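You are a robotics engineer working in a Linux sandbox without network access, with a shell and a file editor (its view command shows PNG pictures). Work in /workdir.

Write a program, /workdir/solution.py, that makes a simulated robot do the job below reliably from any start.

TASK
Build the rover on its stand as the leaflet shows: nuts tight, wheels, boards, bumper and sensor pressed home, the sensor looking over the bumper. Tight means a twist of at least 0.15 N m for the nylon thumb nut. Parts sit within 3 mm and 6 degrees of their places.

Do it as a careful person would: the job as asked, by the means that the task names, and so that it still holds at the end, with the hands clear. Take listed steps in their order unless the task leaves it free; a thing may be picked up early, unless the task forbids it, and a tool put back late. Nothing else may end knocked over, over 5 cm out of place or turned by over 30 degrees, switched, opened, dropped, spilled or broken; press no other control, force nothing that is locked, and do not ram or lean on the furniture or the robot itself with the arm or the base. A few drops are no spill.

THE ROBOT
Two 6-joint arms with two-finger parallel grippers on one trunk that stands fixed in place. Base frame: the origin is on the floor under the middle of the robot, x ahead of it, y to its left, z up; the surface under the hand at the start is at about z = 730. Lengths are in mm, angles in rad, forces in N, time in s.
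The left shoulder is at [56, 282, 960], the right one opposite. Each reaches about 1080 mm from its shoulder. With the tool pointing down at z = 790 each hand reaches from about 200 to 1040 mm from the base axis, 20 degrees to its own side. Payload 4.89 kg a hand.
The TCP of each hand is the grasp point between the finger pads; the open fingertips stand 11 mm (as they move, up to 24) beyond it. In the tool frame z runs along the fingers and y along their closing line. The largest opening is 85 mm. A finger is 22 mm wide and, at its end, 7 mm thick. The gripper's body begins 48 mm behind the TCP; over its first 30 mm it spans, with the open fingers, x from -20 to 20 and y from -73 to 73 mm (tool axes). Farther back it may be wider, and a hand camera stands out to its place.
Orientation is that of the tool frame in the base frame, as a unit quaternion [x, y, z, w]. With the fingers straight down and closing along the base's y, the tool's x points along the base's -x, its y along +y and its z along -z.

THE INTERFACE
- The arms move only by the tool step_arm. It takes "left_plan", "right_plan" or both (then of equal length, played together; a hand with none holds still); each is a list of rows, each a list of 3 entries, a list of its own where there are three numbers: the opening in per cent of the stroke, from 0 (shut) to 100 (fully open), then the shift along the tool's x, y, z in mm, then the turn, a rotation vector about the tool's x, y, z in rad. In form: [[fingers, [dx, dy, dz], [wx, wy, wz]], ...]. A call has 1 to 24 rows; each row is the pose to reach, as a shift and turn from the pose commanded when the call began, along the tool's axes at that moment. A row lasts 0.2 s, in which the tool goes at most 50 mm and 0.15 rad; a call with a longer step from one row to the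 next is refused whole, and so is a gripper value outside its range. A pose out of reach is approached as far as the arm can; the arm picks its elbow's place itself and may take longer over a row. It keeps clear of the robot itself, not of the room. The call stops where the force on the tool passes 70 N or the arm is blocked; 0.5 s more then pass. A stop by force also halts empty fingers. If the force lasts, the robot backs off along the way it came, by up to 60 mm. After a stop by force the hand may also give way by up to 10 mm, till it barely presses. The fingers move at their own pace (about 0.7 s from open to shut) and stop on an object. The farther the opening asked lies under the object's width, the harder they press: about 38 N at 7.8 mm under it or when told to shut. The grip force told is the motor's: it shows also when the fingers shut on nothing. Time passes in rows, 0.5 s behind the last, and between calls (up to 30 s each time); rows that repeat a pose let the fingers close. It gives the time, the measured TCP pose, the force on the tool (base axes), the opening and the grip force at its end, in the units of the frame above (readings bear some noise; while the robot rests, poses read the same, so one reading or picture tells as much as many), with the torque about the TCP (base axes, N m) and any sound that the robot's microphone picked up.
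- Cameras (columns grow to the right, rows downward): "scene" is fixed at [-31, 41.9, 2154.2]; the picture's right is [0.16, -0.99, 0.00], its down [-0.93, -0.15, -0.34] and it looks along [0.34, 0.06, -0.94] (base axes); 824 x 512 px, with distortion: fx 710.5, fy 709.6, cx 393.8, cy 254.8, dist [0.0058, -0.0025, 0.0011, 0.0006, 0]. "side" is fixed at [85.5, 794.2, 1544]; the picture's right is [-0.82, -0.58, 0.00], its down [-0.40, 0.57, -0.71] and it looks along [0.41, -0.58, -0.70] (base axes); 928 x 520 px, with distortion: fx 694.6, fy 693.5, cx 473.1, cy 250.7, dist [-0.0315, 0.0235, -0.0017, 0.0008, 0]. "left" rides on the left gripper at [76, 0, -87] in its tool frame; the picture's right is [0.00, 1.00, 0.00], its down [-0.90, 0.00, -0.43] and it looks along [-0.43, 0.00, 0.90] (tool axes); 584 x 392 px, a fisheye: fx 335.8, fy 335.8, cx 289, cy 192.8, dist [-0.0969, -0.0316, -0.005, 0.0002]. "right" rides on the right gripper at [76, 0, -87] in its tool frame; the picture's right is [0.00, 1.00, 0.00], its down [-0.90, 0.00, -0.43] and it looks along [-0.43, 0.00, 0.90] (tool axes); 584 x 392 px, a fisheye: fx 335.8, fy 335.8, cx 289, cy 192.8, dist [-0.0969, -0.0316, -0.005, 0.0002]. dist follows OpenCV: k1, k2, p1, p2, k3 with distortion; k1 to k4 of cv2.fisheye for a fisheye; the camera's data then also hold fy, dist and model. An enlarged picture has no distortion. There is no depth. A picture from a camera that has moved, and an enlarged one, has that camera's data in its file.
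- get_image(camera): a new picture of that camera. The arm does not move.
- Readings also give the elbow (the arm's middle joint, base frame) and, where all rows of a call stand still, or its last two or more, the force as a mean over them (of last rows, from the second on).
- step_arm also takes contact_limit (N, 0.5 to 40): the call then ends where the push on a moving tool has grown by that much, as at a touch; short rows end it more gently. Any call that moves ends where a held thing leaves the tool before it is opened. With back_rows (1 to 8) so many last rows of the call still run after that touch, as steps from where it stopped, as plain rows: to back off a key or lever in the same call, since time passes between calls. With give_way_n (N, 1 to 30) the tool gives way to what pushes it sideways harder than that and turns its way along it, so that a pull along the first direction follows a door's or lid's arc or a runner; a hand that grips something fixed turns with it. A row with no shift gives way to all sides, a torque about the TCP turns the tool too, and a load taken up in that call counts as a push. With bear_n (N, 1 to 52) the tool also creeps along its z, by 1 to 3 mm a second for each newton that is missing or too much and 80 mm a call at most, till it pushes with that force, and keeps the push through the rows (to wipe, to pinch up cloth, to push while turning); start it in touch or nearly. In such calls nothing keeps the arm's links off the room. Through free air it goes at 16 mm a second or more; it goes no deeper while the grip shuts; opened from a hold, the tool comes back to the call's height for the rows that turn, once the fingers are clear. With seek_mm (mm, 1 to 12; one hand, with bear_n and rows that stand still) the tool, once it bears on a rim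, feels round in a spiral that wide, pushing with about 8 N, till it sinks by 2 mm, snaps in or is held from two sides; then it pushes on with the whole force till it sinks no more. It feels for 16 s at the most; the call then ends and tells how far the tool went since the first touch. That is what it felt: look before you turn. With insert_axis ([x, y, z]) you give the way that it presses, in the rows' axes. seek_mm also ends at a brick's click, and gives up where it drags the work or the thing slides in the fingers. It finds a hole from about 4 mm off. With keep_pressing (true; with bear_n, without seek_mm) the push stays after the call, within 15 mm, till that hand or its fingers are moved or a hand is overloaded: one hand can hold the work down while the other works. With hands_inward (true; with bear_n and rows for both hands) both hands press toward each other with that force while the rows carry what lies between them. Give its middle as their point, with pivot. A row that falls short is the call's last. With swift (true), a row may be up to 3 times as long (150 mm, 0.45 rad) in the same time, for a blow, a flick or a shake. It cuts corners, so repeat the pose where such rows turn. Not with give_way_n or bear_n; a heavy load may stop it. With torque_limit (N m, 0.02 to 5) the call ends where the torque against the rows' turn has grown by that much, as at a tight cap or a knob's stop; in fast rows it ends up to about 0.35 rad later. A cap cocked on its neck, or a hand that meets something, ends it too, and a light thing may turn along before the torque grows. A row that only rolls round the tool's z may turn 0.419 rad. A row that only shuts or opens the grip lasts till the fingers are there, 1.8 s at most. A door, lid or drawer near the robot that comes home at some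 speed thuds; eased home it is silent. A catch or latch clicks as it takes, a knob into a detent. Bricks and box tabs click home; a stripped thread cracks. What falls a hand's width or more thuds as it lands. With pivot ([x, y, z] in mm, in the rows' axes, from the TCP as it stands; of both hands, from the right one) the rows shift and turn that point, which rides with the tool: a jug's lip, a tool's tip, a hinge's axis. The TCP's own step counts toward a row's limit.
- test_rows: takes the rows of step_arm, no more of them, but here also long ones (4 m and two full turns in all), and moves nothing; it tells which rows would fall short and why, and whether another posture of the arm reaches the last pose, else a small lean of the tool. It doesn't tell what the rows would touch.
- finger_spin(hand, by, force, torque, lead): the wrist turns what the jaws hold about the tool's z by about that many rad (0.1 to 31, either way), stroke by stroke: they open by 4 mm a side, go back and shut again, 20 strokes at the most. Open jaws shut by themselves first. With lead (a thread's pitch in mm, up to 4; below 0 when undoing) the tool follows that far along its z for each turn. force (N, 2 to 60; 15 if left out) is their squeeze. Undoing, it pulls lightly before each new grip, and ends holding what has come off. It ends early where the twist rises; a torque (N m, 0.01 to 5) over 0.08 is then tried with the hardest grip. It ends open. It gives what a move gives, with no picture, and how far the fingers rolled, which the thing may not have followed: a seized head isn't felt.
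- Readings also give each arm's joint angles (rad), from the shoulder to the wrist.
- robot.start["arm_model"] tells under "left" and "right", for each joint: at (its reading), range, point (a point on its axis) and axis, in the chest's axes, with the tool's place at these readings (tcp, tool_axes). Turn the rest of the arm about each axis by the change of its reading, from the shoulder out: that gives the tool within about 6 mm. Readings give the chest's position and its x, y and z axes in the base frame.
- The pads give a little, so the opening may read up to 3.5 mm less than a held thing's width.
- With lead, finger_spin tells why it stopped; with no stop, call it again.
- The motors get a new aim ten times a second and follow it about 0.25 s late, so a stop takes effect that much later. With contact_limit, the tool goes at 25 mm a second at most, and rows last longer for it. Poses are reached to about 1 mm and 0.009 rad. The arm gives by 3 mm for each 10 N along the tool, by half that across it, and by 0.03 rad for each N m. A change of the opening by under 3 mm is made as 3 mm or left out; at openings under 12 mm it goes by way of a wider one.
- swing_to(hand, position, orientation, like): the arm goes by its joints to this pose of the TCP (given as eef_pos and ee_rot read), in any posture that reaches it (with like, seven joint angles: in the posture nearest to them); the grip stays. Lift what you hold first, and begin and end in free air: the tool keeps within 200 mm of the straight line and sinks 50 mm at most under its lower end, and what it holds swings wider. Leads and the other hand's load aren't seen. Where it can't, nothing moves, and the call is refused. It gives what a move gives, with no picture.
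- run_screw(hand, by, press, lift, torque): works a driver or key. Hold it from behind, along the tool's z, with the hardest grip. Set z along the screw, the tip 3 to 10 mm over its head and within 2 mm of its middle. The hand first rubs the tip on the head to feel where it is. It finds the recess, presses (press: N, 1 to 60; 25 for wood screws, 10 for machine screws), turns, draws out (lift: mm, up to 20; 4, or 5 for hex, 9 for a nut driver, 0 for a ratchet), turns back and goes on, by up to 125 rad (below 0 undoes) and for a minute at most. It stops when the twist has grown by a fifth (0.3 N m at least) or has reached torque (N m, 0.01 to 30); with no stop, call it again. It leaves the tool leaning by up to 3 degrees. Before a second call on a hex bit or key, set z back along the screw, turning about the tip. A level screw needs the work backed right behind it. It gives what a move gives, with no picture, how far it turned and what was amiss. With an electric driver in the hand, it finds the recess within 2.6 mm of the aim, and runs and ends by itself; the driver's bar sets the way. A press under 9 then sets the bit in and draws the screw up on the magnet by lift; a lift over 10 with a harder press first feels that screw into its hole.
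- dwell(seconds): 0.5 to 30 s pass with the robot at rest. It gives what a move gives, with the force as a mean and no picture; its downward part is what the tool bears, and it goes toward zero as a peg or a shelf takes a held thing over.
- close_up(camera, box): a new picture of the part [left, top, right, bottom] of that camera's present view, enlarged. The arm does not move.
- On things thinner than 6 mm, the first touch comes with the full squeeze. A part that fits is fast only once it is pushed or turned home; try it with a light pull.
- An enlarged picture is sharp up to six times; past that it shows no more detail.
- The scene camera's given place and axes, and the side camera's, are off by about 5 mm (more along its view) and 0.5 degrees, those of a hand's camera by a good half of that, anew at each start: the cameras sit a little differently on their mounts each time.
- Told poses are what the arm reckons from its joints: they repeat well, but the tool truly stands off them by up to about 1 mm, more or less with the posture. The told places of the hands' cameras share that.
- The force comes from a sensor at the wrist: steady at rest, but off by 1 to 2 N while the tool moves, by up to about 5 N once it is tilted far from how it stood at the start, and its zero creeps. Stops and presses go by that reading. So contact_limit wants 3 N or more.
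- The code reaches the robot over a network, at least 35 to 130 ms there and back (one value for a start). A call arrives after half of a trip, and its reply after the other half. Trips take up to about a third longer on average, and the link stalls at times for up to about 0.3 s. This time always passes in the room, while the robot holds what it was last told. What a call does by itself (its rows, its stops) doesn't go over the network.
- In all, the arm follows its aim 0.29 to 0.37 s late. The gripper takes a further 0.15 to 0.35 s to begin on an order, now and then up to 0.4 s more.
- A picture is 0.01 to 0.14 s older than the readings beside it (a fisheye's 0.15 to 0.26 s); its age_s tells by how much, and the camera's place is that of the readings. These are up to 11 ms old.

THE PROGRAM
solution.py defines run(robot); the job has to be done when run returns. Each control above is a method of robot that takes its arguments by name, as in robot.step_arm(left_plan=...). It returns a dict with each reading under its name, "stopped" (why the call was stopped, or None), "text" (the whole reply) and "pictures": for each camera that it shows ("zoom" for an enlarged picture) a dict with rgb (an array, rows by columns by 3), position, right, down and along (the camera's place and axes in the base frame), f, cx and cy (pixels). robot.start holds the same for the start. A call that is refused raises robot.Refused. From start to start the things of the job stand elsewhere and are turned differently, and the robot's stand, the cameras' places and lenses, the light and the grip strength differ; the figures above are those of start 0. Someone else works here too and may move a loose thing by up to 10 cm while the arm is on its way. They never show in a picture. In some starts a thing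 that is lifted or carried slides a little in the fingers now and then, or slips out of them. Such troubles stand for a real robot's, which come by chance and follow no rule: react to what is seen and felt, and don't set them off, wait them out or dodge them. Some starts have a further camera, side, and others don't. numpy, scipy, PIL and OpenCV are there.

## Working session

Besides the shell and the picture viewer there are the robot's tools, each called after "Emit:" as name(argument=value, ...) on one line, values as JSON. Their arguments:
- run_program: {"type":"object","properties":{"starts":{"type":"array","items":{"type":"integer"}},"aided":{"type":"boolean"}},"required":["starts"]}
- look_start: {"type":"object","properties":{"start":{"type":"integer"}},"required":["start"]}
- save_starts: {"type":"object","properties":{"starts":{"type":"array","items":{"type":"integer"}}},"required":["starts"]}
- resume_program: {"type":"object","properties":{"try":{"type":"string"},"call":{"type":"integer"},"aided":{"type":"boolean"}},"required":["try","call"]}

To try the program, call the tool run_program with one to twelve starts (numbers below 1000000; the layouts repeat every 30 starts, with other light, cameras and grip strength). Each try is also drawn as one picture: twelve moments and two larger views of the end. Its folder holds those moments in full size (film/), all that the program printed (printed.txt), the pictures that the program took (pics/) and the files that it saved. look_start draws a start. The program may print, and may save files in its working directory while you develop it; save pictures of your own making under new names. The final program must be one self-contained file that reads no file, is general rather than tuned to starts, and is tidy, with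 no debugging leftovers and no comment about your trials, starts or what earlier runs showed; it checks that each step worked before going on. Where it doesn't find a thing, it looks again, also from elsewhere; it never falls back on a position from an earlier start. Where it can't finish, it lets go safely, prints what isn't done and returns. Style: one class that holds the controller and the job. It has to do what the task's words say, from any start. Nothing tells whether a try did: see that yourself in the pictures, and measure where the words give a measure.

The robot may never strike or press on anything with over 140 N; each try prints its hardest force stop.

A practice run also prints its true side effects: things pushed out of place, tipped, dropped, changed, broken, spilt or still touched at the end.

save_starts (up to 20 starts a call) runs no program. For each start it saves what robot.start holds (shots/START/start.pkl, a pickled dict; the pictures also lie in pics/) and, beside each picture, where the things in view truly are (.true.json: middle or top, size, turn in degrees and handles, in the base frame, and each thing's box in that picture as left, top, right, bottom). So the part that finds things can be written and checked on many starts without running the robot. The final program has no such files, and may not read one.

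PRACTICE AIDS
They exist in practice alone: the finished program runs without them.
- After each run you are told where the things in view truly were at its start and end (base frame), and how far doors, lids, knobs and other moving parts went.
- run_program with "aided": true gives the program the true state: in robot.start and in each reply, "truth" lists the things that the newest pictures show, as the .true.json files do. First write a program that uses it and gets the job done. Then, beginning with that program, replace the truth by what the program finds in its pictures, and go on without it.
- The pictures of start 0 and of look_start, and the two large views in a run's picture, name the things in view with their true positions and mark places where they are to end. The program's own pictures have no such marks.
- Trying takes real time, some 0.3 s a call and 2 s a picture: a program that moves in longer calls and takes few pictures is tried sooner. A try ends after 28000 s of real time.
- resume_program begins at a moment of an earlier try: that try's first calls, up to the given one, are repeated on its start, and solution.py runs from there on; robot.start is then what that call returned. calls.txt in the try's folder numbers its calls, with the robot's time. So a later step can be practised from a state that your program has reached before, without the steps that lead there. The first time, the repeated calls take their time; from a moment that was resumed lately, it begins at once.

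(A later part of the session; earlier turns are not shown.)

```bash
cd /workdir && cat src/h_*.py src/i_*.py
```

```text
    # ------------------------------------------------------------ looking

    def look(self, hand, point, half):
        """An enlarged picture from the hand's camera, `half` mm to each side of a point."""
        tool = self.tool(hand)
        local = place(inverse(tool @ hand.eye @ hand.mount), point)
        left, right = (lens_pixel(hand.lens, (local + EX * side * half) / local[2]) for side in (-1, 1))
        rows, columns = hand.lens["rgb"].shape[:2]
        row = int(np.clip((left[1] + right[1]) / 2, 8, rows - 8))
        box = [int(np.clip(left[0], 0, columns - 40)), row - 8, int(np.clip(right[0], 40, columns)), row + 8]
        picture = self.ask("close_up", camera=hand.side, box=box)["pictures"]["zoom"]
        view = Record(rgb=picture["rgb"], f=picture["f"], centre=np.array([picture["cx"], picture["cy"]]), tool=tool,
                      pose=tool @ hand.eye @ inverse(tool) @ shifted(camera_pose(picture), hand.offset),
                      smooth=cv2.GaussianBlur(picture["rgb"], (0, 0), 0.8).astype(np.float32),
                      own=[(gripper(round(self.opening(h))), self.tool(h)) for h in self.hands.values()],
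                      gain=hand.gain)
        view.shades = shade_of(view)
        return view

    def go_to_see(self, hand, point, toward, distance, yaws=range(0, 360, 30)):
        """Bring the camera to look at a point from this direction, or from as near to it as there is room."""
        clear_of_fingers = turn(EY, -12) @ EZ
        for farther, upright in ((0, 0), (50, 0), (0, 1), (80, 1), (200, 4)):
            way = unit(unit(toward) + upright * EZ)
            axes = [aligning(axes @ clear_of_fingers, -way) @ axes for axes in (turn(EZ, a) @ DOWN for a in yaws)]
            tools = np.array([frame(point + (distance + farther) * way - a @ hand.mount[:3, 3], a) for a in axes])
            costs = strain(hand.side, self.relief(), tools, np.full(len(tools), STROKE))[0]
            costs += [apart(tool, hand.aim)[1] / 200 + apart(tool, frame(axes=DOWN))[1] / 200 for tool in tools]
            for i in np.argsort(costs)[:min(4, np.isfinite(costs).sum())]:
                if self.lift_needed(hand, tools[i:i + 1]) < -10:
                    hand.fingers = hand.fingers if hand.load else 100.0
                    self.travel(hand, tools[i])
                    return self.settle(hand)
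        raise Trouble(f"the {hand.side} camera can't be brought over {np.round(point)}")

    def find_mat(self, hand, y):
        """A first guess at the chassis's pose, from the green mat seen from high up; None if it doesn't show whole."""
        self.move(hand, frame((600, y, TABLE + LOOK_HEIGHT + 20), DOWN))
        self.settle(hand)
        view = self.look(hand, place(self.tool(hand) @ hand.mount, (0, -120, 400)), 430)
        mask = cv2.morphologyEx(mat_pixels(view).astype(np.uint8), cv2.MORPH_OPEN, np.ones((5, 5)))
        _, labels, stats, _ = cv2.connectedComponentsWithStats(mask)
        areas = stats[1:, cv2.CC_STAT_AREA]
        pixels = np.argwhere(np.isin(labels, 1 + np.flatnonzero(areas > 0.2 * areas.max(initial=0))))[:, ::-1]
        if len(pixels) < 1000:
            return None
        points = on_level(view, pixels, TABLE + MAT_THICKNESS)[:, :2]
        middle, size, degrees = cv2.minAreaRect(points.astype(np.float32))
        trace("mat", np.round(middle), np.round(size), degrees)  #dev
        if np.any(np.abs(np.sort(size) - (MAT_HIGH - MAT_LOW)) > 45):
            return None
        yaw = (degrees + 90 * (size[0] > size[1]) + 90) % 180 + 90
        return frame((*middle, TABLE + MAT_THICKNESS + STAND_HEIGHT), turn(EZ, yaw)) @ frame((*-(MAT_LOW + MAT_HIGH) / 2, 0))

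    def adjust_camera(self, hand, views, pose, reaches, spread=FREE, height=None):
        """Correct the camera's mounting, and the views, so that all show the chassis at one pose; gives that pose."""
        sightings = [fit(CHASSIS.body, pose, [view], reaches, spread=spread) for view in views]
        shares = np.array([edge_share(CHASSIS.body, seen, [view]) for seen, view in zip(sightings, views)])
        if shares.max() < 0.4:
            raise Trouble("the chassis doesn't show where the mat has it")
        eye, pose = hand_eye([view.tool for view in views], sightings, (shares / shares.max()) ** 4, height)
        trace("cal", shares, show(np.eye(4), eye), pose[:3, 3], np.array([apart(pose, v.tool @ eye @ inverse(v.tool) @ s)[0] for v, s in zip(views, sightings)]))  #dev
        hand.eye = eye @ hand.eye
        for view in views:
            view.pose = view.tool @ eye @ inverse(view.tool) @ view.pose
        return pose

    def calibrate(self, hand):
        """Learn how the hand's camera sits, from views of the chassis and a touch on it; gives the chassis's pose."""
        side, body, views = SIDES[hand.side], CHASSIS.body, []
        for (x, y), distance, yaw in (((-0.2, 0.1), 340, 0), ((-0.1, -0.45), 270, 60), ((-0.3, 0.3), 260, 130),
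                                      ((-0.55, 0), 270, 0), ((0, 0.6), 270, -60), ((0.25, 0.1), 280, -130)):
            self.go_to_see(hand, self.bench[:3, 3], (x, side * y, 1), distance, side * (yaw + np.array([0, -20, 20])))
            views.append(self.look(hand, self.bench[:3, 3], 145))
        mat = np.vstack([view.smooth[mat_pixels(view)][::9] for view in views])
        hand.gain = (PAINTS["mat"][:3] / np.median(mat, 0)).astype(np.float32)
        starts = [fit(body, self.bench @ frame((x, y, 0)), views[:1], (5, 3, 2, 1), spread=LEVEL)
                  for x in (-9, 0, 9) for y in (-9, 0, 9)]
        pose = max(starts, key=lambda start: edge_share(body, start, views[:1]))
        for reaches in ((5, 4, 3, 2, 1.5, 1), (4, 3, 2, 1.5, 1), (2, 1.5, 1, 0.7)):
            pose = self.adjust_camera(hand, views, pose, reaches, LEVEL)
        pose = self.adjust_camera(hand, views, pose, (1.5, 1, 0.7, 0.5))

        tips = frame(pose[:3, 3] + EZ * fingertip(0), pose[:3, :3] @ turn(EZ, 180) @ DOWN)
        hand.fingers = 0.0
        self.travel(hand, shifted(tips, 50 * EZ))
        self.move(hand, shifted(tips, 5 * EZ))
        if not self.glide(hand, shifted(tips, -6 * EZ), 1.5, contact_limit=4):
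            raise Trouble("the fingers didn't meet the chassis")
        self.settle(hand)
        height = self.tool(hand)[2, 3] - fingertip(0) + TOUCH_DENT
        self.move(hand, shifted(tips, 50 * EZ))
        return self.adjust_camera(hand, views, pose, (0.7, 0.5), height=height)

    def sweep(self, hand, shift=(0, 0), toward=(-0.2, 0, 1)):
        """Pictures that cover the half of the mat on this hand's side, and the table around it."""
        views = []
        for y in (75, 230, 380):
            middle = place(self.bench, ((MAT_LOW + MAT_HIGH)[0] / 2 + shift[0], -SIDES[hand.side] * (y + shift[1]), -STAND_HEIGHT))
            self.go_to_see(hand, middle, toward, 440, [0])
            views += [self.look(hand, middle + x * EX, 170) for x in (-100, 100)]
        return views

    def locate(self):
        """Find the mat, and by it the chassis."""
        left, right = self.hands["left"], self.hands["right"]
        for hand in (left, right):
            self.move(hand, shifted(hand.aim, EZ * (TABLE + LOOK_HEIGHT - hand.aim[2, 3])))
        self.park(right)
        for y in (20, -60, 100):
            self.bench = self.find_mat(left, y + 9 * self.troubles)
            if self.bench is not None:
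                self.chassis = thing_at(CHASSIS, self.bench)
                self.chassis.fitted, self.things = True, [self.chassis]
                return
        raise Trouble("the mat wasn't found")

    def survey(self):
        """Calibrate both cameras on the chassis, and find the loose parts."""
        left, right = self.hands["left"], self.hands["right"]
        self.bench = self.chassis.pose = self.calibrate(left)
        views = self.sweep(left)
        disagreement = self.bench[:3, 3] - self.calibrate(right)[:3, 3]
        right.offset, right.aim = right.offset + disagreement, shifted(right.aim, disagreement)
        self.scan(views + self.sweep(right))
        self.steps = leaflet_steps(self.chassis)

    def take_stock(self):
        """Look again, from elsewhere, if any part is missing, so that no hand runs into one unseen."""
        for hand in reversed(self.hands.values()):
            if any(self.missing(part) for part in LOOSE):
                self.scan(self.sweep(hand, (30, 30), (-0.45, 0.2 * SIDES[hand.side], 1)))
        trace("stock", [(p.name, self.missing(p)) for p in LOOSE if self.missing(p)], [(t.part.name[:3], round(float(t.match), 2)) for t in self.things if t.match < 0.6])  #dev

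    def landmark(self):
        """The largest part of the rover that shows from above."""
        return [thing for thing in self.things if thing.fitted and thing.part in (CHASSIS, DECK)][-1]

    def sight_rover(self, views, host=None, more=()):
        """Find the rover anew from close by, and on it the part that is to take the next one."""
        mark = self.landmark()
        others = self.bodies(but=mark) + list(more)
        pose = fit(mark.part.body, mark.pose, views, (4, 2.5, 1.5, 1, 0.7, 0.5), others, ON_STAND)
        trace("rover", edge_share(mark.part.body, pose, views, others), show(mark.pose, pose))  #dev
        self.rover_in_doubt = edge_share(mark.part.body, pose, views, others) < 0.8 * SEEN
        if self.rover_in_doubt:
            raise Trouble("the rover isn't where it was")
        self.shift_rover(pose)
        if host is not None and host is not mark:
            pose = fit(host.part.body, host.pose, views, (1, 0.7, 0.5, 0.4), self.bodies(but=host) + list(more), ON_ROVER)
            trace("host", edge_share(host.part.body, pose, views, self.bodies(host) + list(more)), show(host.pose, pose))  #dev
            host.pose = pose

    def shift_rover(self, pose):
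        """Note that the landmark stands at this pose, and all that is fitted with it."""
        change = pose @ inverse(self.landmark().pose)
        for thing in self.things:
            if thing.fitted:
                thing.pose = change @ thing.pose

    def find_rover(self, hand):
        """Seek the rover from high up, in case it has been pushed."""
        mark = self.landmark()
        part, middle = mark.part, middle_of(mark)
        self.go_to_see(hand, middle, (-0.2, 0, 1), 400)
        view = self.look(hand, middle, 240)
        attitudes = np.array([turn(EZ, yaw) @ mark.pose[:3, :3] for yaw in range(-32, 33, 4)])
        poses = [mark.pose] + [pose for x, y in itertools.product(range(-90, 91, 45), repeat=2) for pose in
                               search(part, view, np.r_[middle[:2] + (x, y), lowest(part, mark.pose)], attitudes, 1)]
        poses = [fit(part.body, pose, [view], (5, 4, 3, 2, 1.5, 1), spread=RESTING) for pose in poses]
        self.shift_rover(max(poses, key=lambda pose: edge_share(part.body, pose, [view], within=1)))
        self.go_to_see(hand, middle_of(mark), (-0.2, 0, 1), 280)
        self.sight_rover([self.look(hand, middle_of(mark), 135)])
    # ------------------------------------------------------------ keeping track of the loose parts

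    def ground(self, points):
        """The height of the mat or the table under these points."""
        local = place(inverse(self.bench), points)[..., :2]
        on_mat = np.all((local > MAT_LOW) & (local < MAT_HIGH), -1)
        return self.bench[2, 3] - STAND_HEIGHT - MAT_THICKNESS * ~on_mat

    def sunk(self, thing):
        """How deep a thing's pose reaches into the mat or the table."""
        corners = place(thing.pose, thing.part.body.hull)
        return np.max(self.ground(corners) - corners[:, 2])

    def bodies(self, but=None):
        """All that is known to stand on the table, as solids with their poses."""
        return [(LEAFLET, self.bench)] + [(t.part.body, t.pose) for t in self.things if t is not but]

    def relief(self, but=None):
        """Maps of the heights of all that stands on the table, widened by various margins."""
        bodies = self.bodies(but)
        key = b"".join(pose.tobytes() for _, pose in bodies)
        if key not in self.maps:
            heights = np.full(MAP_SIZE, self.bench[2, 3] - STAND_HEIGHT - MAT_THICKNESS, np.float32)
            for body, pose in bodies + [(MAT, self.bench)]:
                raise_map(heights, body, pose)
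            self.maps = dict(list(self.maps.items())[-1:])
            self.maps[key] = {by: widened(heights, by) for by in (0, 1, 2, 4, 8, 60)}
        return self.maps[key]

    def slopes_at(self, part, spot):
        """The directions in which a part at this spot may lean down from an edge of the mat."""
        local = place(inverse(self.bench), spot)
        return [sign * self.bench[:3, axis] for axis in (0, 1) for sign, edge in ((-1, MAT_LOW), (1, MAT_HIGH))
                if -9 < sign * (local[axis] - edge[axis]) < part.body.radius + 9]

    def attitudes(self, part, spot, any_way):
        """The ways a part may lie at a spot."""
        yaws = [turn(EZ, a) for a in np.arange(0, 360, 7.5)]
        slopes = self.slopes_at(part, spot)
        if part.round:
            ups = list(sphere(200)) if slopes or any_way else [yaw[:, 0] for yaw in yaws]
            return np.array([aligning(EZ, up) for up in [EZ, -EZ] + ups])
        if any_way:
            return np.array([yaw @ aligning(up, EZ) for up in sphere(70) for yaw in yaws[::2]])
        return np.array([yaw @ rest for rest in part.rests for yaw in yaws]
                        + [turn(np.cross(EZ, slope), lean) @ yaw
                           for slope in slopes for lean in (14, 28, 42, 56) for yaw in yaws])

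    def refit(self, thing, views, reaches=(2.5, 1.5, 1, 0.7)):
        """Fit a loose thing to the pictures, resting flat if it seems to; gives how well it matches."""
        part, others = thing.part, self.bodies(but=thing)
        pose = fit(part.body, thing.pose, views, reaches, others, LYING)
        options = [(match(part, pose, views, others), pose)]
        flat, lean = levelled(part, pose)
        if lean < 25 and lowest(part, flat) < self.bench[2, 3] - STAND_HEIGHT + 9:
            middle = place(flat, part.body.middle)
            sight = middle - views[0].pose[:3, 3]
            flat = shifted(flat, sight / sight[2] * (self.ground(middle) - lowest(part, flat)))
            flat = fit(part.body, flat, views, (1.5, 1, 0.7), others, RESTING)
            likelier = 0.03 if self.slopes_at(part, middle) else 0.1
            options.append((match(part, flat, views, others) * (1 + likelier + 0.03 * (flat[2, 2] > 0.9)), flat))
        thing.match, thing.pose = max(options, key=lambda option: option[0])
        return thing.match

    def behind(self, view, pixel):
        """The point of the rover, or else of the mat or the table, that lies behind a pixel."""
        eye, mat = view.pose[:3, 3], self.bench[2, 3] - STAND_HEIGHT
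        spot = on_level(view, pixel, self.ground(on_level(view, pixel, mat + 10)))
        reaches = [cast(thing.part.body, place(inverse(thing.pose), eye), place(inverse(thing.pose), [spot]))[0][0]
                   for thing in self.things if thing.fitted]
        return eye + min(1, *reaches) * (spot - eye)

    def sightings(self, part, view, any_way):
        """All parts of a kind that one picture shows where nothing is known to be; if `any_way`, on the rover too."""
        rows, columns = np.indices(view.shades.shape)
        mat, margin = self.bench[2, 3] - STAND_HEIGHT, 350 if any_way else 130
        local = place(inverse(self.bench), on_level(view, np.dstack([columns, rows])[::4, ::4], mat))[..., :2]
        near = np.all((local > MAT_LOW - margin) & (local < MAT_HIGH + [TABLE_RIM, margin]), -1)
        rover, loose = ([(t.part.body, t.pose) for t in self.things if t.fitted == fitted] for fitted in (True, False))
        allowed = cv2.resize(near.astype(np.uint8), view.shades.shape[::-1]) > 0
        allowed &= ~covered(view, [(LEAFLET, self.bench)] + loose + view.own)
        allowed &= ~covered(view, rover, part.body.prisms[0][0] if any_way else None)
        found = []
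        for pixel in seeds(part, view, allowed, view.f / (view.pose[2, 3] - mat)):
            spot = self.behind(view, pixel)
            levels = spot[2] + np.array([0, -12, 12] if spot[2] > mat + 1 else [0])
            tries = [thing_at(part, pose) for level in levels for pose in
                     search(part, view, on_level(view, pixel, level), self.attitudes(part, spot, any_way))]
            tries = [t for t in tries if in_view(view, place(t.pose, part.body.hull), 0).mean() > 0.85]
            if tries:
                best = max(tries, key=lambda thing: self.refit(thing, [view]))
                doubts = sum(kind is part and np.linalg.norm(point - middle_of(best)) < 15 for kind, point in self.false_leads)
                if best.match > SEEN + 0.06 * doubts:
                    found.append(best)
        return found

    def missing(self, part):
        held = sum(hand.load is not None and hand.load.part is part for hand in self.hands.values())
        return part.count - held - sum(thing.part is part for thing in self.things)

    def scan(self, views):
        """Search the pictures for the parts whose places are not known."""
        for part in LOOSE:
            if self.missing(part):
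                found = [thing for view in views for thing in self.sightings(part, view, part.name in self.tumbled)]
                for thing in sorted(found, key=lambda thing: -thing.match):
                    if self.missing(part) and not any(overlap(thing, other) for other in self.things):
                        self.things.append(thing)
                        if self.steps: trace("found", part.name, thing.match, middle_of(thing), "up", thing.pose[2, :3])  #dev

    def forget(self, thing):
        self.things = [other for other in self.things if other is not thing]

    def knows(self, thing):
        return any(other is thing for other in self.things)

    def review(self, views):
        """Check the loose things that these pictures should show, and seek those that aren't where they were."""
        for thing in [thing for thing in self.things if not thing.fitted]:
            points, others = place(thing.pose, thing.part.body.hull), self.bodies(but=thing)
            showing = [view for view in views if in_view(view, points).all()
                       and hidden(view, points, others + view.own).mean() < 0.3]
            if showing:
                check = thing_at(thing.part, thing.pose)
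                self.forget(thing)
                if (self.refit(check, showing[:1]) > 0.8 * SEEN
                        or thing.match > 0.55 and edge_share(thing.part.body, check.pose, showing[:1], others) > 0.65):
                    if apart(check.pose, thing.pose)[0] > 3:
                        thing.pose, thing.views = check.pose, []
                    self.things.append(thing)
                else:
                    trace("gone", thing.part.name, check.match)  #dev
                    self.lost.append((thing.part, middle_of(thing)))
                    self.false_leads.append(self.lost[-1])
        self.scan(views)

    def nearer_hand(self, point):
        return self.hands["left" if point[1] > self.bench[1, 3] else "right"]

    def inspect(self, thing, hand):
        """Look closely at a loose thing and at what lies around it; from two sides unless it plainly lies flat."""
        part, middle = thing.part, middle_of(thing)
        self.go_to_see(hand, middle, (-0.25, 0, 1), 290)
        self.review([self.look(hand, middle, 150)])
        if not self.knows(thing):
            raise Trouble(f"the {part.name} has been moved")
        thing.views, middle = [], middle_of(thing)
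        if (part in (NUT, SERVO) or part.name in self.tumbled or self.slopes_at(part, middle)
                or levelled(part, thing.pose)[1] > 2):
            across = thing.pose[:3, 1] if part is SERVO and abs(thing.pose[2, 1]) < 0.7 else EY
            for side in (1, -1):
                self.go_to_see(hand, middle, EZ - 0.1 * EX + 0.45 * side * unit(across * [1, 1, 0]), 210)
                thing.views.append(self.look(hand, middle, part.body.radius + 22))
            self.reconsider(thing)

    def reconsider(self, thing):
        """Fit a thing to its close views afresh, in each attitude that one of them suggests."""
        def evidence(guess):
            length = edge_lengths(part.body, guess.pose, views, self.bodies())[1]
            return (guess.match - 0.3 - 0.03 * max(0, self.sunk(guess) - 2)) * length

        part, views, middle = thing.part, thing.views, middle_of(thing)
        self.forget(thing)
        level = lowest(part, thing.pose) if lowest(part, thing.pose) > self.ground(middle) + 8 else self.ground(middle)
        attitudes = self.attitudes(part, middle, part.name in self.tumbled)
        pivot = frame(part.body.middle)
        poses = [thing.pose] + [thing.pose @ pivot @ frame(axes=turn(axis, 180)) @ inverse(pivot) for axis in (EX, EZ)]
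        for view in views:
            poses += search(part, view, on_level(view, project(view, middle), level), attitudes, 3)
        tries = [thing_at(part, pose) for pose in poses]
        likeliest = max(self.refit(guess, views, (4, 3, 2, 1.5, 1, 0.7, 0.5)) for guess in tries)
        best = max(tries, key=evidence)
        trace("reconsider", part.name, np.array([t.match for t in tries]), np.round([evidence(t) for t in tries]), show(thing.pose, best.pose), "tilt", angle(best.pose[:3, 2], EZ))  #dev
        if likeliest < SEEN:
            self.false_leads.append((part, middle))
            self.lost.append((part, middle))
            raise Trouble(f"what looked like the {part.name} is something else")
        thing.pose, thing.match = shifted(best.pose, EZ * np.clip(self.sunk(best), 0, 1.5)), best.match
        self.things.append(thing)

    def track_down(self):
        """Look for a part that has gone astray: around where it was last, from several sides, then on that side."""
        part, point = self.lost.pop()
        hand = self.nearer_hand(point)
        point = np.r_[point[:2], self.ground(point) + 10]
        for toward, distance in (((-0.2, 0, 1), 330), ((-0.1, 0.5, 1), 330), ((-0.1, -0.5, 1), 330), ((-0.5, 0, 1), 400)):
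            if self.missing(part):
                self.go_to_see(hand, point, toward, distance)
                self.review([self.look(hand, point, 0.48 * distance)])
        if self.missing(part):
            self.review(self.sweep(hand))

    def seek(self, part):
        """Go over the table again, each time from elsewhere, till a loose part of this kind is known."""
        for shift, toward in (((0, -40), (-0.2, 0, 1)), ((40, 60), (-0.4, 0.3, 1)), ((-20, -90), (0, -0.3, 1)),
                              ((20, 170), (-0.3, 0, 1))):
            for hand in sorted(self.hands.values(), key=lambda hand: -hand.aim[0, 3]):
                if self.loose(part):
                    return
                self.review(self.sweep(hand, shift, toward))
            if not self.loose(part):
                self.tumbled.add(part.name)
        if not self.loose(part):
            raise GivingUp(f"the {part.name} is nowhere to be seen")

    def loose(self, part):
        return [thing for thing in self.things if thing.part is part and not thing.fitted]
```

```bash
cd /workdir && cat src/j_*.py src/l_*.py
```

```text
    # ------------------------------------------------------------ choosing a hand and a grasp

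    def holding(self, side, thing, poses, push=-EZ, lean=90.0, among=slice(None)):
        """For each grasp, the least awkward of these poses to hold a thing at: its cost, the pose, the fingers' room."""
        options, poses = grasps(thing.part), np.array(poses)
        tools = (poses[:, None] @ options.tools[among]).reshape(-1, 4, 4)
        leans = np.degrees(np.arccos(np.clip(tools[:, :3, 2] @ push, -1, 1)))
        costs, rooms, fair = np.full(len(tools), np.inf), np.zeros(len(tools)), leans < lean
        widths = np.tile(options.widths[among], len(poses))
        costs[fair], rooms[fair] = strain(side, self.relief(but=thing), tools[fair], widths[fair])
        costs += (leans / 50) ** 2 + np.maximum(0, SIDES[side] * (self.bench[1, 3] - tools[:, 1, 3])) / 500
        for failed in [tool for tried, tool in self.failures if tried == side]:
            costs += 1.5 * ((np.linalg.norm(tools[:, :3, 3] - failed[:3, 3], axis=1) < 25)
                            & (np.sum(tools[:, :3, :3] * failed[:3, :3], (1, 2)) > 1 + 2 * np.cos(np.radians(20))))
        costs, rooms = costs.reshape(len(poses), -1), rooms.reshape(len(poses), -1)
        best = costs.argmin(0), np.arange(costs.shape[1])
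        return Record(costs=costs[best], poses=poses[best[0]], rooms=rooms[best])

    def fittings(self, thing, spots):
        """For each hand and each of these places, how the thing can be held there."""
        return [(side, spot, self.holding(side, thing, shifted(goal_of(spot), -spot.early * push_of(spot)) @ thing.part.turns,
                                          push_of(spot), spot.lean))
                for side in SIDES for spot in spots if SIDES[side] * push_of(spot)[1] < 0.5]

    def transfer(self, side, thing, taking, leaving, spot=None, among=None):
        """The best way to take a thing from where it is to where it is wanted, in one hold."""
        options = grasps(thing.part)
        among = np.arange(len(options.costs)) if among is None else among
        costs = options.costs[among] + taking.costs[among] + leaving.costs
        i = costs.argmin()
        return Record(cost=costs[i], hand=self.hands[side], thing=thing, spot=spot, grasp=options.tools[among[i]],
                      width=options.widths[among[i]], start=taking.poses[among[i]], end=leaving.poses[i],
                      room=taking.rooms[among[i]], end_room=leaving.rooms[i], then=None)

    def free_spots(self, thing):
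        """A few clear places on the mat, away from the rover, to put a thing down."""
        cells = np.stack(np.meshgrid(*(np.arange(0, n, 4) for n in MAP_SIZE), [0], indexing="ij"), -1)[:, :, 0]
        mat = self.bench[2, 3] - STAND_HEIGHT
        points = cells + np.r_[MAP_CORNER, mat]
        x, y, _ = np.moveaxis(place(inverse(self.bench), points), 2, 0)
        clear = (np.abs(self.relief(but=thing)[2][::4, ::4] - mat) < 0.5) & ((np.abs(y) > 128) | (x > 125))
        room = 4 * cv2.distanceTransform(clear.astype(np.uint8), cv2.DIST_L2, 5)
        merit = np.where(room > 0.8 * thing.part.body.radius + 6,
                         np.minimum(room, 75) - np.abs(y) / 25 - np.maximum(0, -x) / 8, -np.inf)
        spots = []
        for side in (1, -1, 1, -1):
            on_side = np.where(side * y > 0, merit, -np.inf)
            if np.isfinite(on_side.max()):
                spots.append(points[np.unravel_index(on_side.argmax(), merit.shape)])
                merit[np.linalg.norm(points - spots[-1], axis=2) < 90] = -np.inf
        return spots

    def resting_poses(self, thing, rests):
        """Poses on free spots of the mat, in these attitudes turned every way."""
        part = thing.part
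        ends = [frame(axes=turn(EZ, yaw) @ rest) for rest in rests for yaw in range(0, 360, 30)]
        return np.array([shifted(end, spot - np.r_[place(end, part.body.middle)[:2], lowest(part, end)])
                         for spot in self.free_spots(thing) for end in ends]).reshape(-1, 4, 4)

    def laying(self, thing, attitudes):
        """The best way to put a thing on a free spot in one of these attitudes."""
        plans, ends = [Record(cost=np.inf)], self.resting_poses(thing, attitudes)
        for side in SIDES:
            taking = self.holding(side, thing, thing.pose @ thing.part.turns)
            among = shortlist(thing.part, taking.costs)
            if len(among) and len(ends):
                plans.append(self.transfer(side, thing, taking, self.holding(side, thing, ends, among=among), among=among))
        return min(plans, key=lambda plan: plan.cost)

    def righting(self, thing):
        """The way to let go of a thing on a free spot as nearly upright as one hold can bring it."""
        for tilt in (0, 30, 45, 60, 75, 90, 120, 150, 180):
            plan = self.laying(thing, [turn(axis, tilt) for axis in (EX, -EX, EY, -EY)[:1 if thing.part.round else 4]])
            if np.isfinite(plan.cost):
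                break
        return plan

    def shifting(self, thing, takings, fittings):
        """The best way to put a thing down elsewhere on the mat, with an eye to the holds that have to follow."""
        part, costs = thing.part, grasps(thing.part).costs
        ends = self.resting_poses(thing, part.rests)
        wanted = [EZ] if part is WHEEL else [goal_of(spot)[2, :3] for _, spot, _ in fittings]
        ready = [end for end in ends if min(angle(up, end[2, :3]) for up in wanted) < 10][:24:3]
        firsts, seconds = {}, []
        for side in SIDES if ready else ():
            firsts[side] = shortlist(part, takings[side].costs)
            direct = [fitting.costs for other, _, fitting in fittings if other == side] + [costs + np.inf]
            for onward in (np.min(direct, 0), self.holding(side, thing, ready).costs + 6):
                among = shortlist(part, onward)
                seconds.append((side, among, (costs + onward)[among]))
        best = Record(cost=np.inf)
        for end in ends:
            plan = min((self.transfer(side, thing, takings[side], self.holding(side, thing, [end], among=among), among=among)
                        for side, among in firsts.items() if len(among)), key=lambda plan: plan.cost, default=best)
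            if plan.cost < best.cost:
                later = np.inf
                for side, among, onward in seconds:
                    if onward.min(initial=np.inf) < min(later, best.cost - plan.cost):
                        later = min(later, np.min(onward + self.holding(side, thing, [end], among=among).costs))
                plan.cost += later
                best = min(best, plan, key=lambda plan: plan.cost)
        return best

    def handing(self, thing, takings, fittings):
        """The best way to take a thing with one hand and to pass it, in the air, to the hand that puts it in."""
        part, options, pairs = thing.part, grasps(thing.part), []
        for side, spot, fitting in fittings:
            taking = takings[self.other(self.hands[side]).side]
            pairs += [(options.costs[i] + taking.costs[i] + options.costs[j] + fitting.costs[j], i, j, side, spot, fitting)
                      for i in shortlist(part, taking.costs) for j in shortlist(part, fitting.costs)]
        for cost, i, j, side, spot, fitting in sorted(pairs, key=lambda pair: pair[0])[:4000]:
            taker, giver = self.hands[side], self.other(self.hands[side])
            for same in part.turns[::6 if part.round else 1]:
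                first, second = (options.tools[i], options.widths[i]), (same @ options.tools[j], options.widths[j])
                if angle(first[0][:3, 2], second[0][:3, 2]) < 65 or not (clear_of(*first, *second) and clear_of(*second, *first)):
                    continue
                between = meeting({giver.side: first[0], taker.side: second[0]})
                if between is not None:
                    then = Record(hand=taker, thing=thing, spot=spot, grasp=second[0], width=second[1], start=between,
                                  end=fitting.poses[j] @ inverse(same), end_room=fitting.rooms[j])
                    return Record(cost=cost + HANDING_OVER, hand=giver, thing=thing, spot=None, grasp=first[0], width=first[1],
                                  start=takings[giver.side].poses[i], room=takings[giver.side].rooms[i], then=then, end=between, end_room=1)
        return Record(cost=np.inf)

    def plan(self, things, spots):
        """The best next move toward filling one of these places with one of these things."""
        plans, known = [], []
        for thing in things:
            fittings = self.fittings(thing, spots)
            takings = {side: self.holding(side, thing, thing.pose @ thing.part.turns) for side in SIDES}
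            plans += [self.transfer(side, thing, takings[side], fitting, spot) for side, spot, fitting in fittings]
            known.append((thing, takings, fittings))
        if min(plan.cost for plan in plans) > 5.5:
            plans += [self.shifting(*entry) for entry in known]
        if min(plan.cost for plan in plans) > HANDING_OVER + 1:
            plans += [self.handing(*entry) for entry in known]
        if min(plan.cost for plan in plans) == np.inf:
            plans += [self.righting(thing) for thing in things]
        return min(plans, key=lambda plan: plan.cost)
    # ------------------------------------------------------------ the job

    def advance(self, spots):
        """One move toward filling one of these places: the part goes in, or is laid so that it can."""
        part = spots[0].part
        self.seek(part)
        plan = self.plan(self.loose(part), spots)
        thing = plan.thing if np.isfinite(plan.cost) else self.loose(part)[0]
        self.inspect(thing, plan.hand if np.isfinite(plan.cost) else self.nearer_hand(middle_of(thing)))
        plan = self.plan([thing], spots)
        if not np.isfinite(plan.cost):
            raise Trouble(f"there is no way to hold the {part.name}")
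        self.pick(plan)
        if plan.then:
            self.hand_over(plan.hand, plan.then)
            self.insert(plan.then)
        elif plan.spot:
            self.insert(plan)
        else:
            self.set_down(plan.hand, plan.end, plan.end_room)

    def in_the_way(self, thing, wanted):
        """Whether a loose thing lies on the rover or, when the wheels are wanted, would hinder or be hemmed in by them."""
        x, y, z = place(inverse(self.chassis.pose) @ thing.pose, thing.part.body.hull).T
        width = np.where(z > 13 - STAND_HEIGHT, 125, 92) if wanted is WHEEL and thing.part is not WHEEL else 70 * (z > -3)
        return not thing.fitted and not thing.stays and np.any((np.abs(x) < 115) & (np.abs(y) < width))

    def move_aside(self, thing):
        self.inspect(thing, self.nearer_hand(middle_of(thing)))
        plan = self.laying(thing, [levelled(thing.part, thing.pose)[0][:3, :3]])
        if not np.isfinite(plan.cost):
            plan = self.righting(thing)
        if np.isfinite(plan.cost):
            self.pick(plan)
            self.set_down(plan.hand, plan.end, plan.end_room)
        else:
            thing.stays = True

    def recover(self):
        """After a trouble: both hands clear and empty, and the rover found again."""
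        for hand in sorted(self.hands.values(), key=lambda hand: hand.load is None):
            self.settle(hand)
            if not self.holds(hand) and hand.way_in is None and 5 < self.opening(hand) and hand.fingers == 0:
                self.set_fingers(hand, self.opening(hand) + 2 * LEAST_GAP)
            if hand.aim[2, 3] < TABLE + 200:
                self.withdraw(hand)
        for hand in self.hands.values():
            if hand.load:
                self.put_away(hand)
        if self.steps and self.rover_in_doubt:
            self.find_rover(min(self.hands.values(), key=lambda hand: apart(hand.aim, self.bench)[0]))

    def attempt(self, action, *arguments):
        """Try one action, and clear up first if the last one went wrong; gives whether it worked."""
        try:
            if self.upset:
                self.recover()
                self.upset = False
            else:
                action(*arguments)
                return True
        except (Trouble, self.robot.Refused, ValueError, IndexError) as trouble:
            print(f"Trouble: {trouble}")
            trace("TROUBLE", trouble, "" if isinstance(trouble, Trouble) else traceback.format_exc())  #dev
            self.upset, self.troubles = True, self.troubles + 1
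            if self.troubles > MOST_TROUBLES:
                raise GivingUp("too much has gone wrong") from trouble
        return False

    def do_step(self, spots):
        """Fill all places of one step of the leaflet."""
        self.troubles = 0
        for _ in range(8 * len(spots) + 3 * MOST_TROUBLES):
            if all(spot.done for spot in spots):
                return
            slack = [spot for spot in spots if spot.thing and not spot.done]
            hindering = [thing for thing in self.things if self.in_the_way(thing, spots[0].part)]
            self.lost = [(part, point) for part, point in self.lost if self.missing(part)]
            if self.lost:
                self.attempt(self.track_down)
            elif hindering:
                self.attempt(self.move_aside, hindering[0])
            elif slack:
                self.attempt(self.tighten, slack[0])
            else:
                self.attempt(self.advance, [spot for spot in spots if not spot.done])
            checkpoint(self, "move")  #dev
        raise GivingUp(f"the {spots[0].part.name} can't be brought into its place")

    def look_over(self):
        """A last look at the rover from both sides; parts that don't show in their places count as not done."""
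        views = []
        for hand in self.hands.values():
            middle = place(self.chassis.pose, (0, 0, 25))
            self.go_to_see(hand, middle, (-0.35, 0.6 * SIDES[hand.side], 1), 270)
            views.append(self.look(hand, middle, 135))
        self.sight_rover(views)
        for spot in itertools.chain(*self.steps[2:]):
            thing, others = spot.thing, self.bodies(but=spot.thing)
            pose = fit(spot.part.body, thing.pose, views, (1.5, 1, 0.7), others, IN_PLACE)
            trace("last", spot.part.name, edge_share(spot.part.body, pose, views, others), show(thing.pose, pose))  #dev
            if edge_share(spot.part.body, pose, views, others) < 0.7 * SEEN:
                spot.done = False

    def finish(self):
        """Leave the table with empty hands."""
        self.troubles = 0
        while not self.attempt(lambda: [self.park(hand) for hand in self.hands.values()]):
            pass

    def build(self):
        try:
            for stage in (self.locate, self.survey, self.take_stock):
                while not self.attempt(stage):
                    pass
            checkpoint(self, "survey")  #dev
            self.assemble()
        except GivingUp as reason:
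            print(f"Stopped: {reason}")
        with contextlib.suppress(GivingUp):
            self.finish()
        undone = [spot.part.name for spot in itertools.chain(*self.steps) if not spot.done]
        print("The rover is built." if self.steps and not undone else f"Not done: {', '.join(undone) or 'everything'}")

    def assemble(self):
        for spots in self.steps:
            self.do_step(spots)
        while not self.attempt(self.look_over):
            pass


def run(robot):
    RoverBuilder(robot).build()
```

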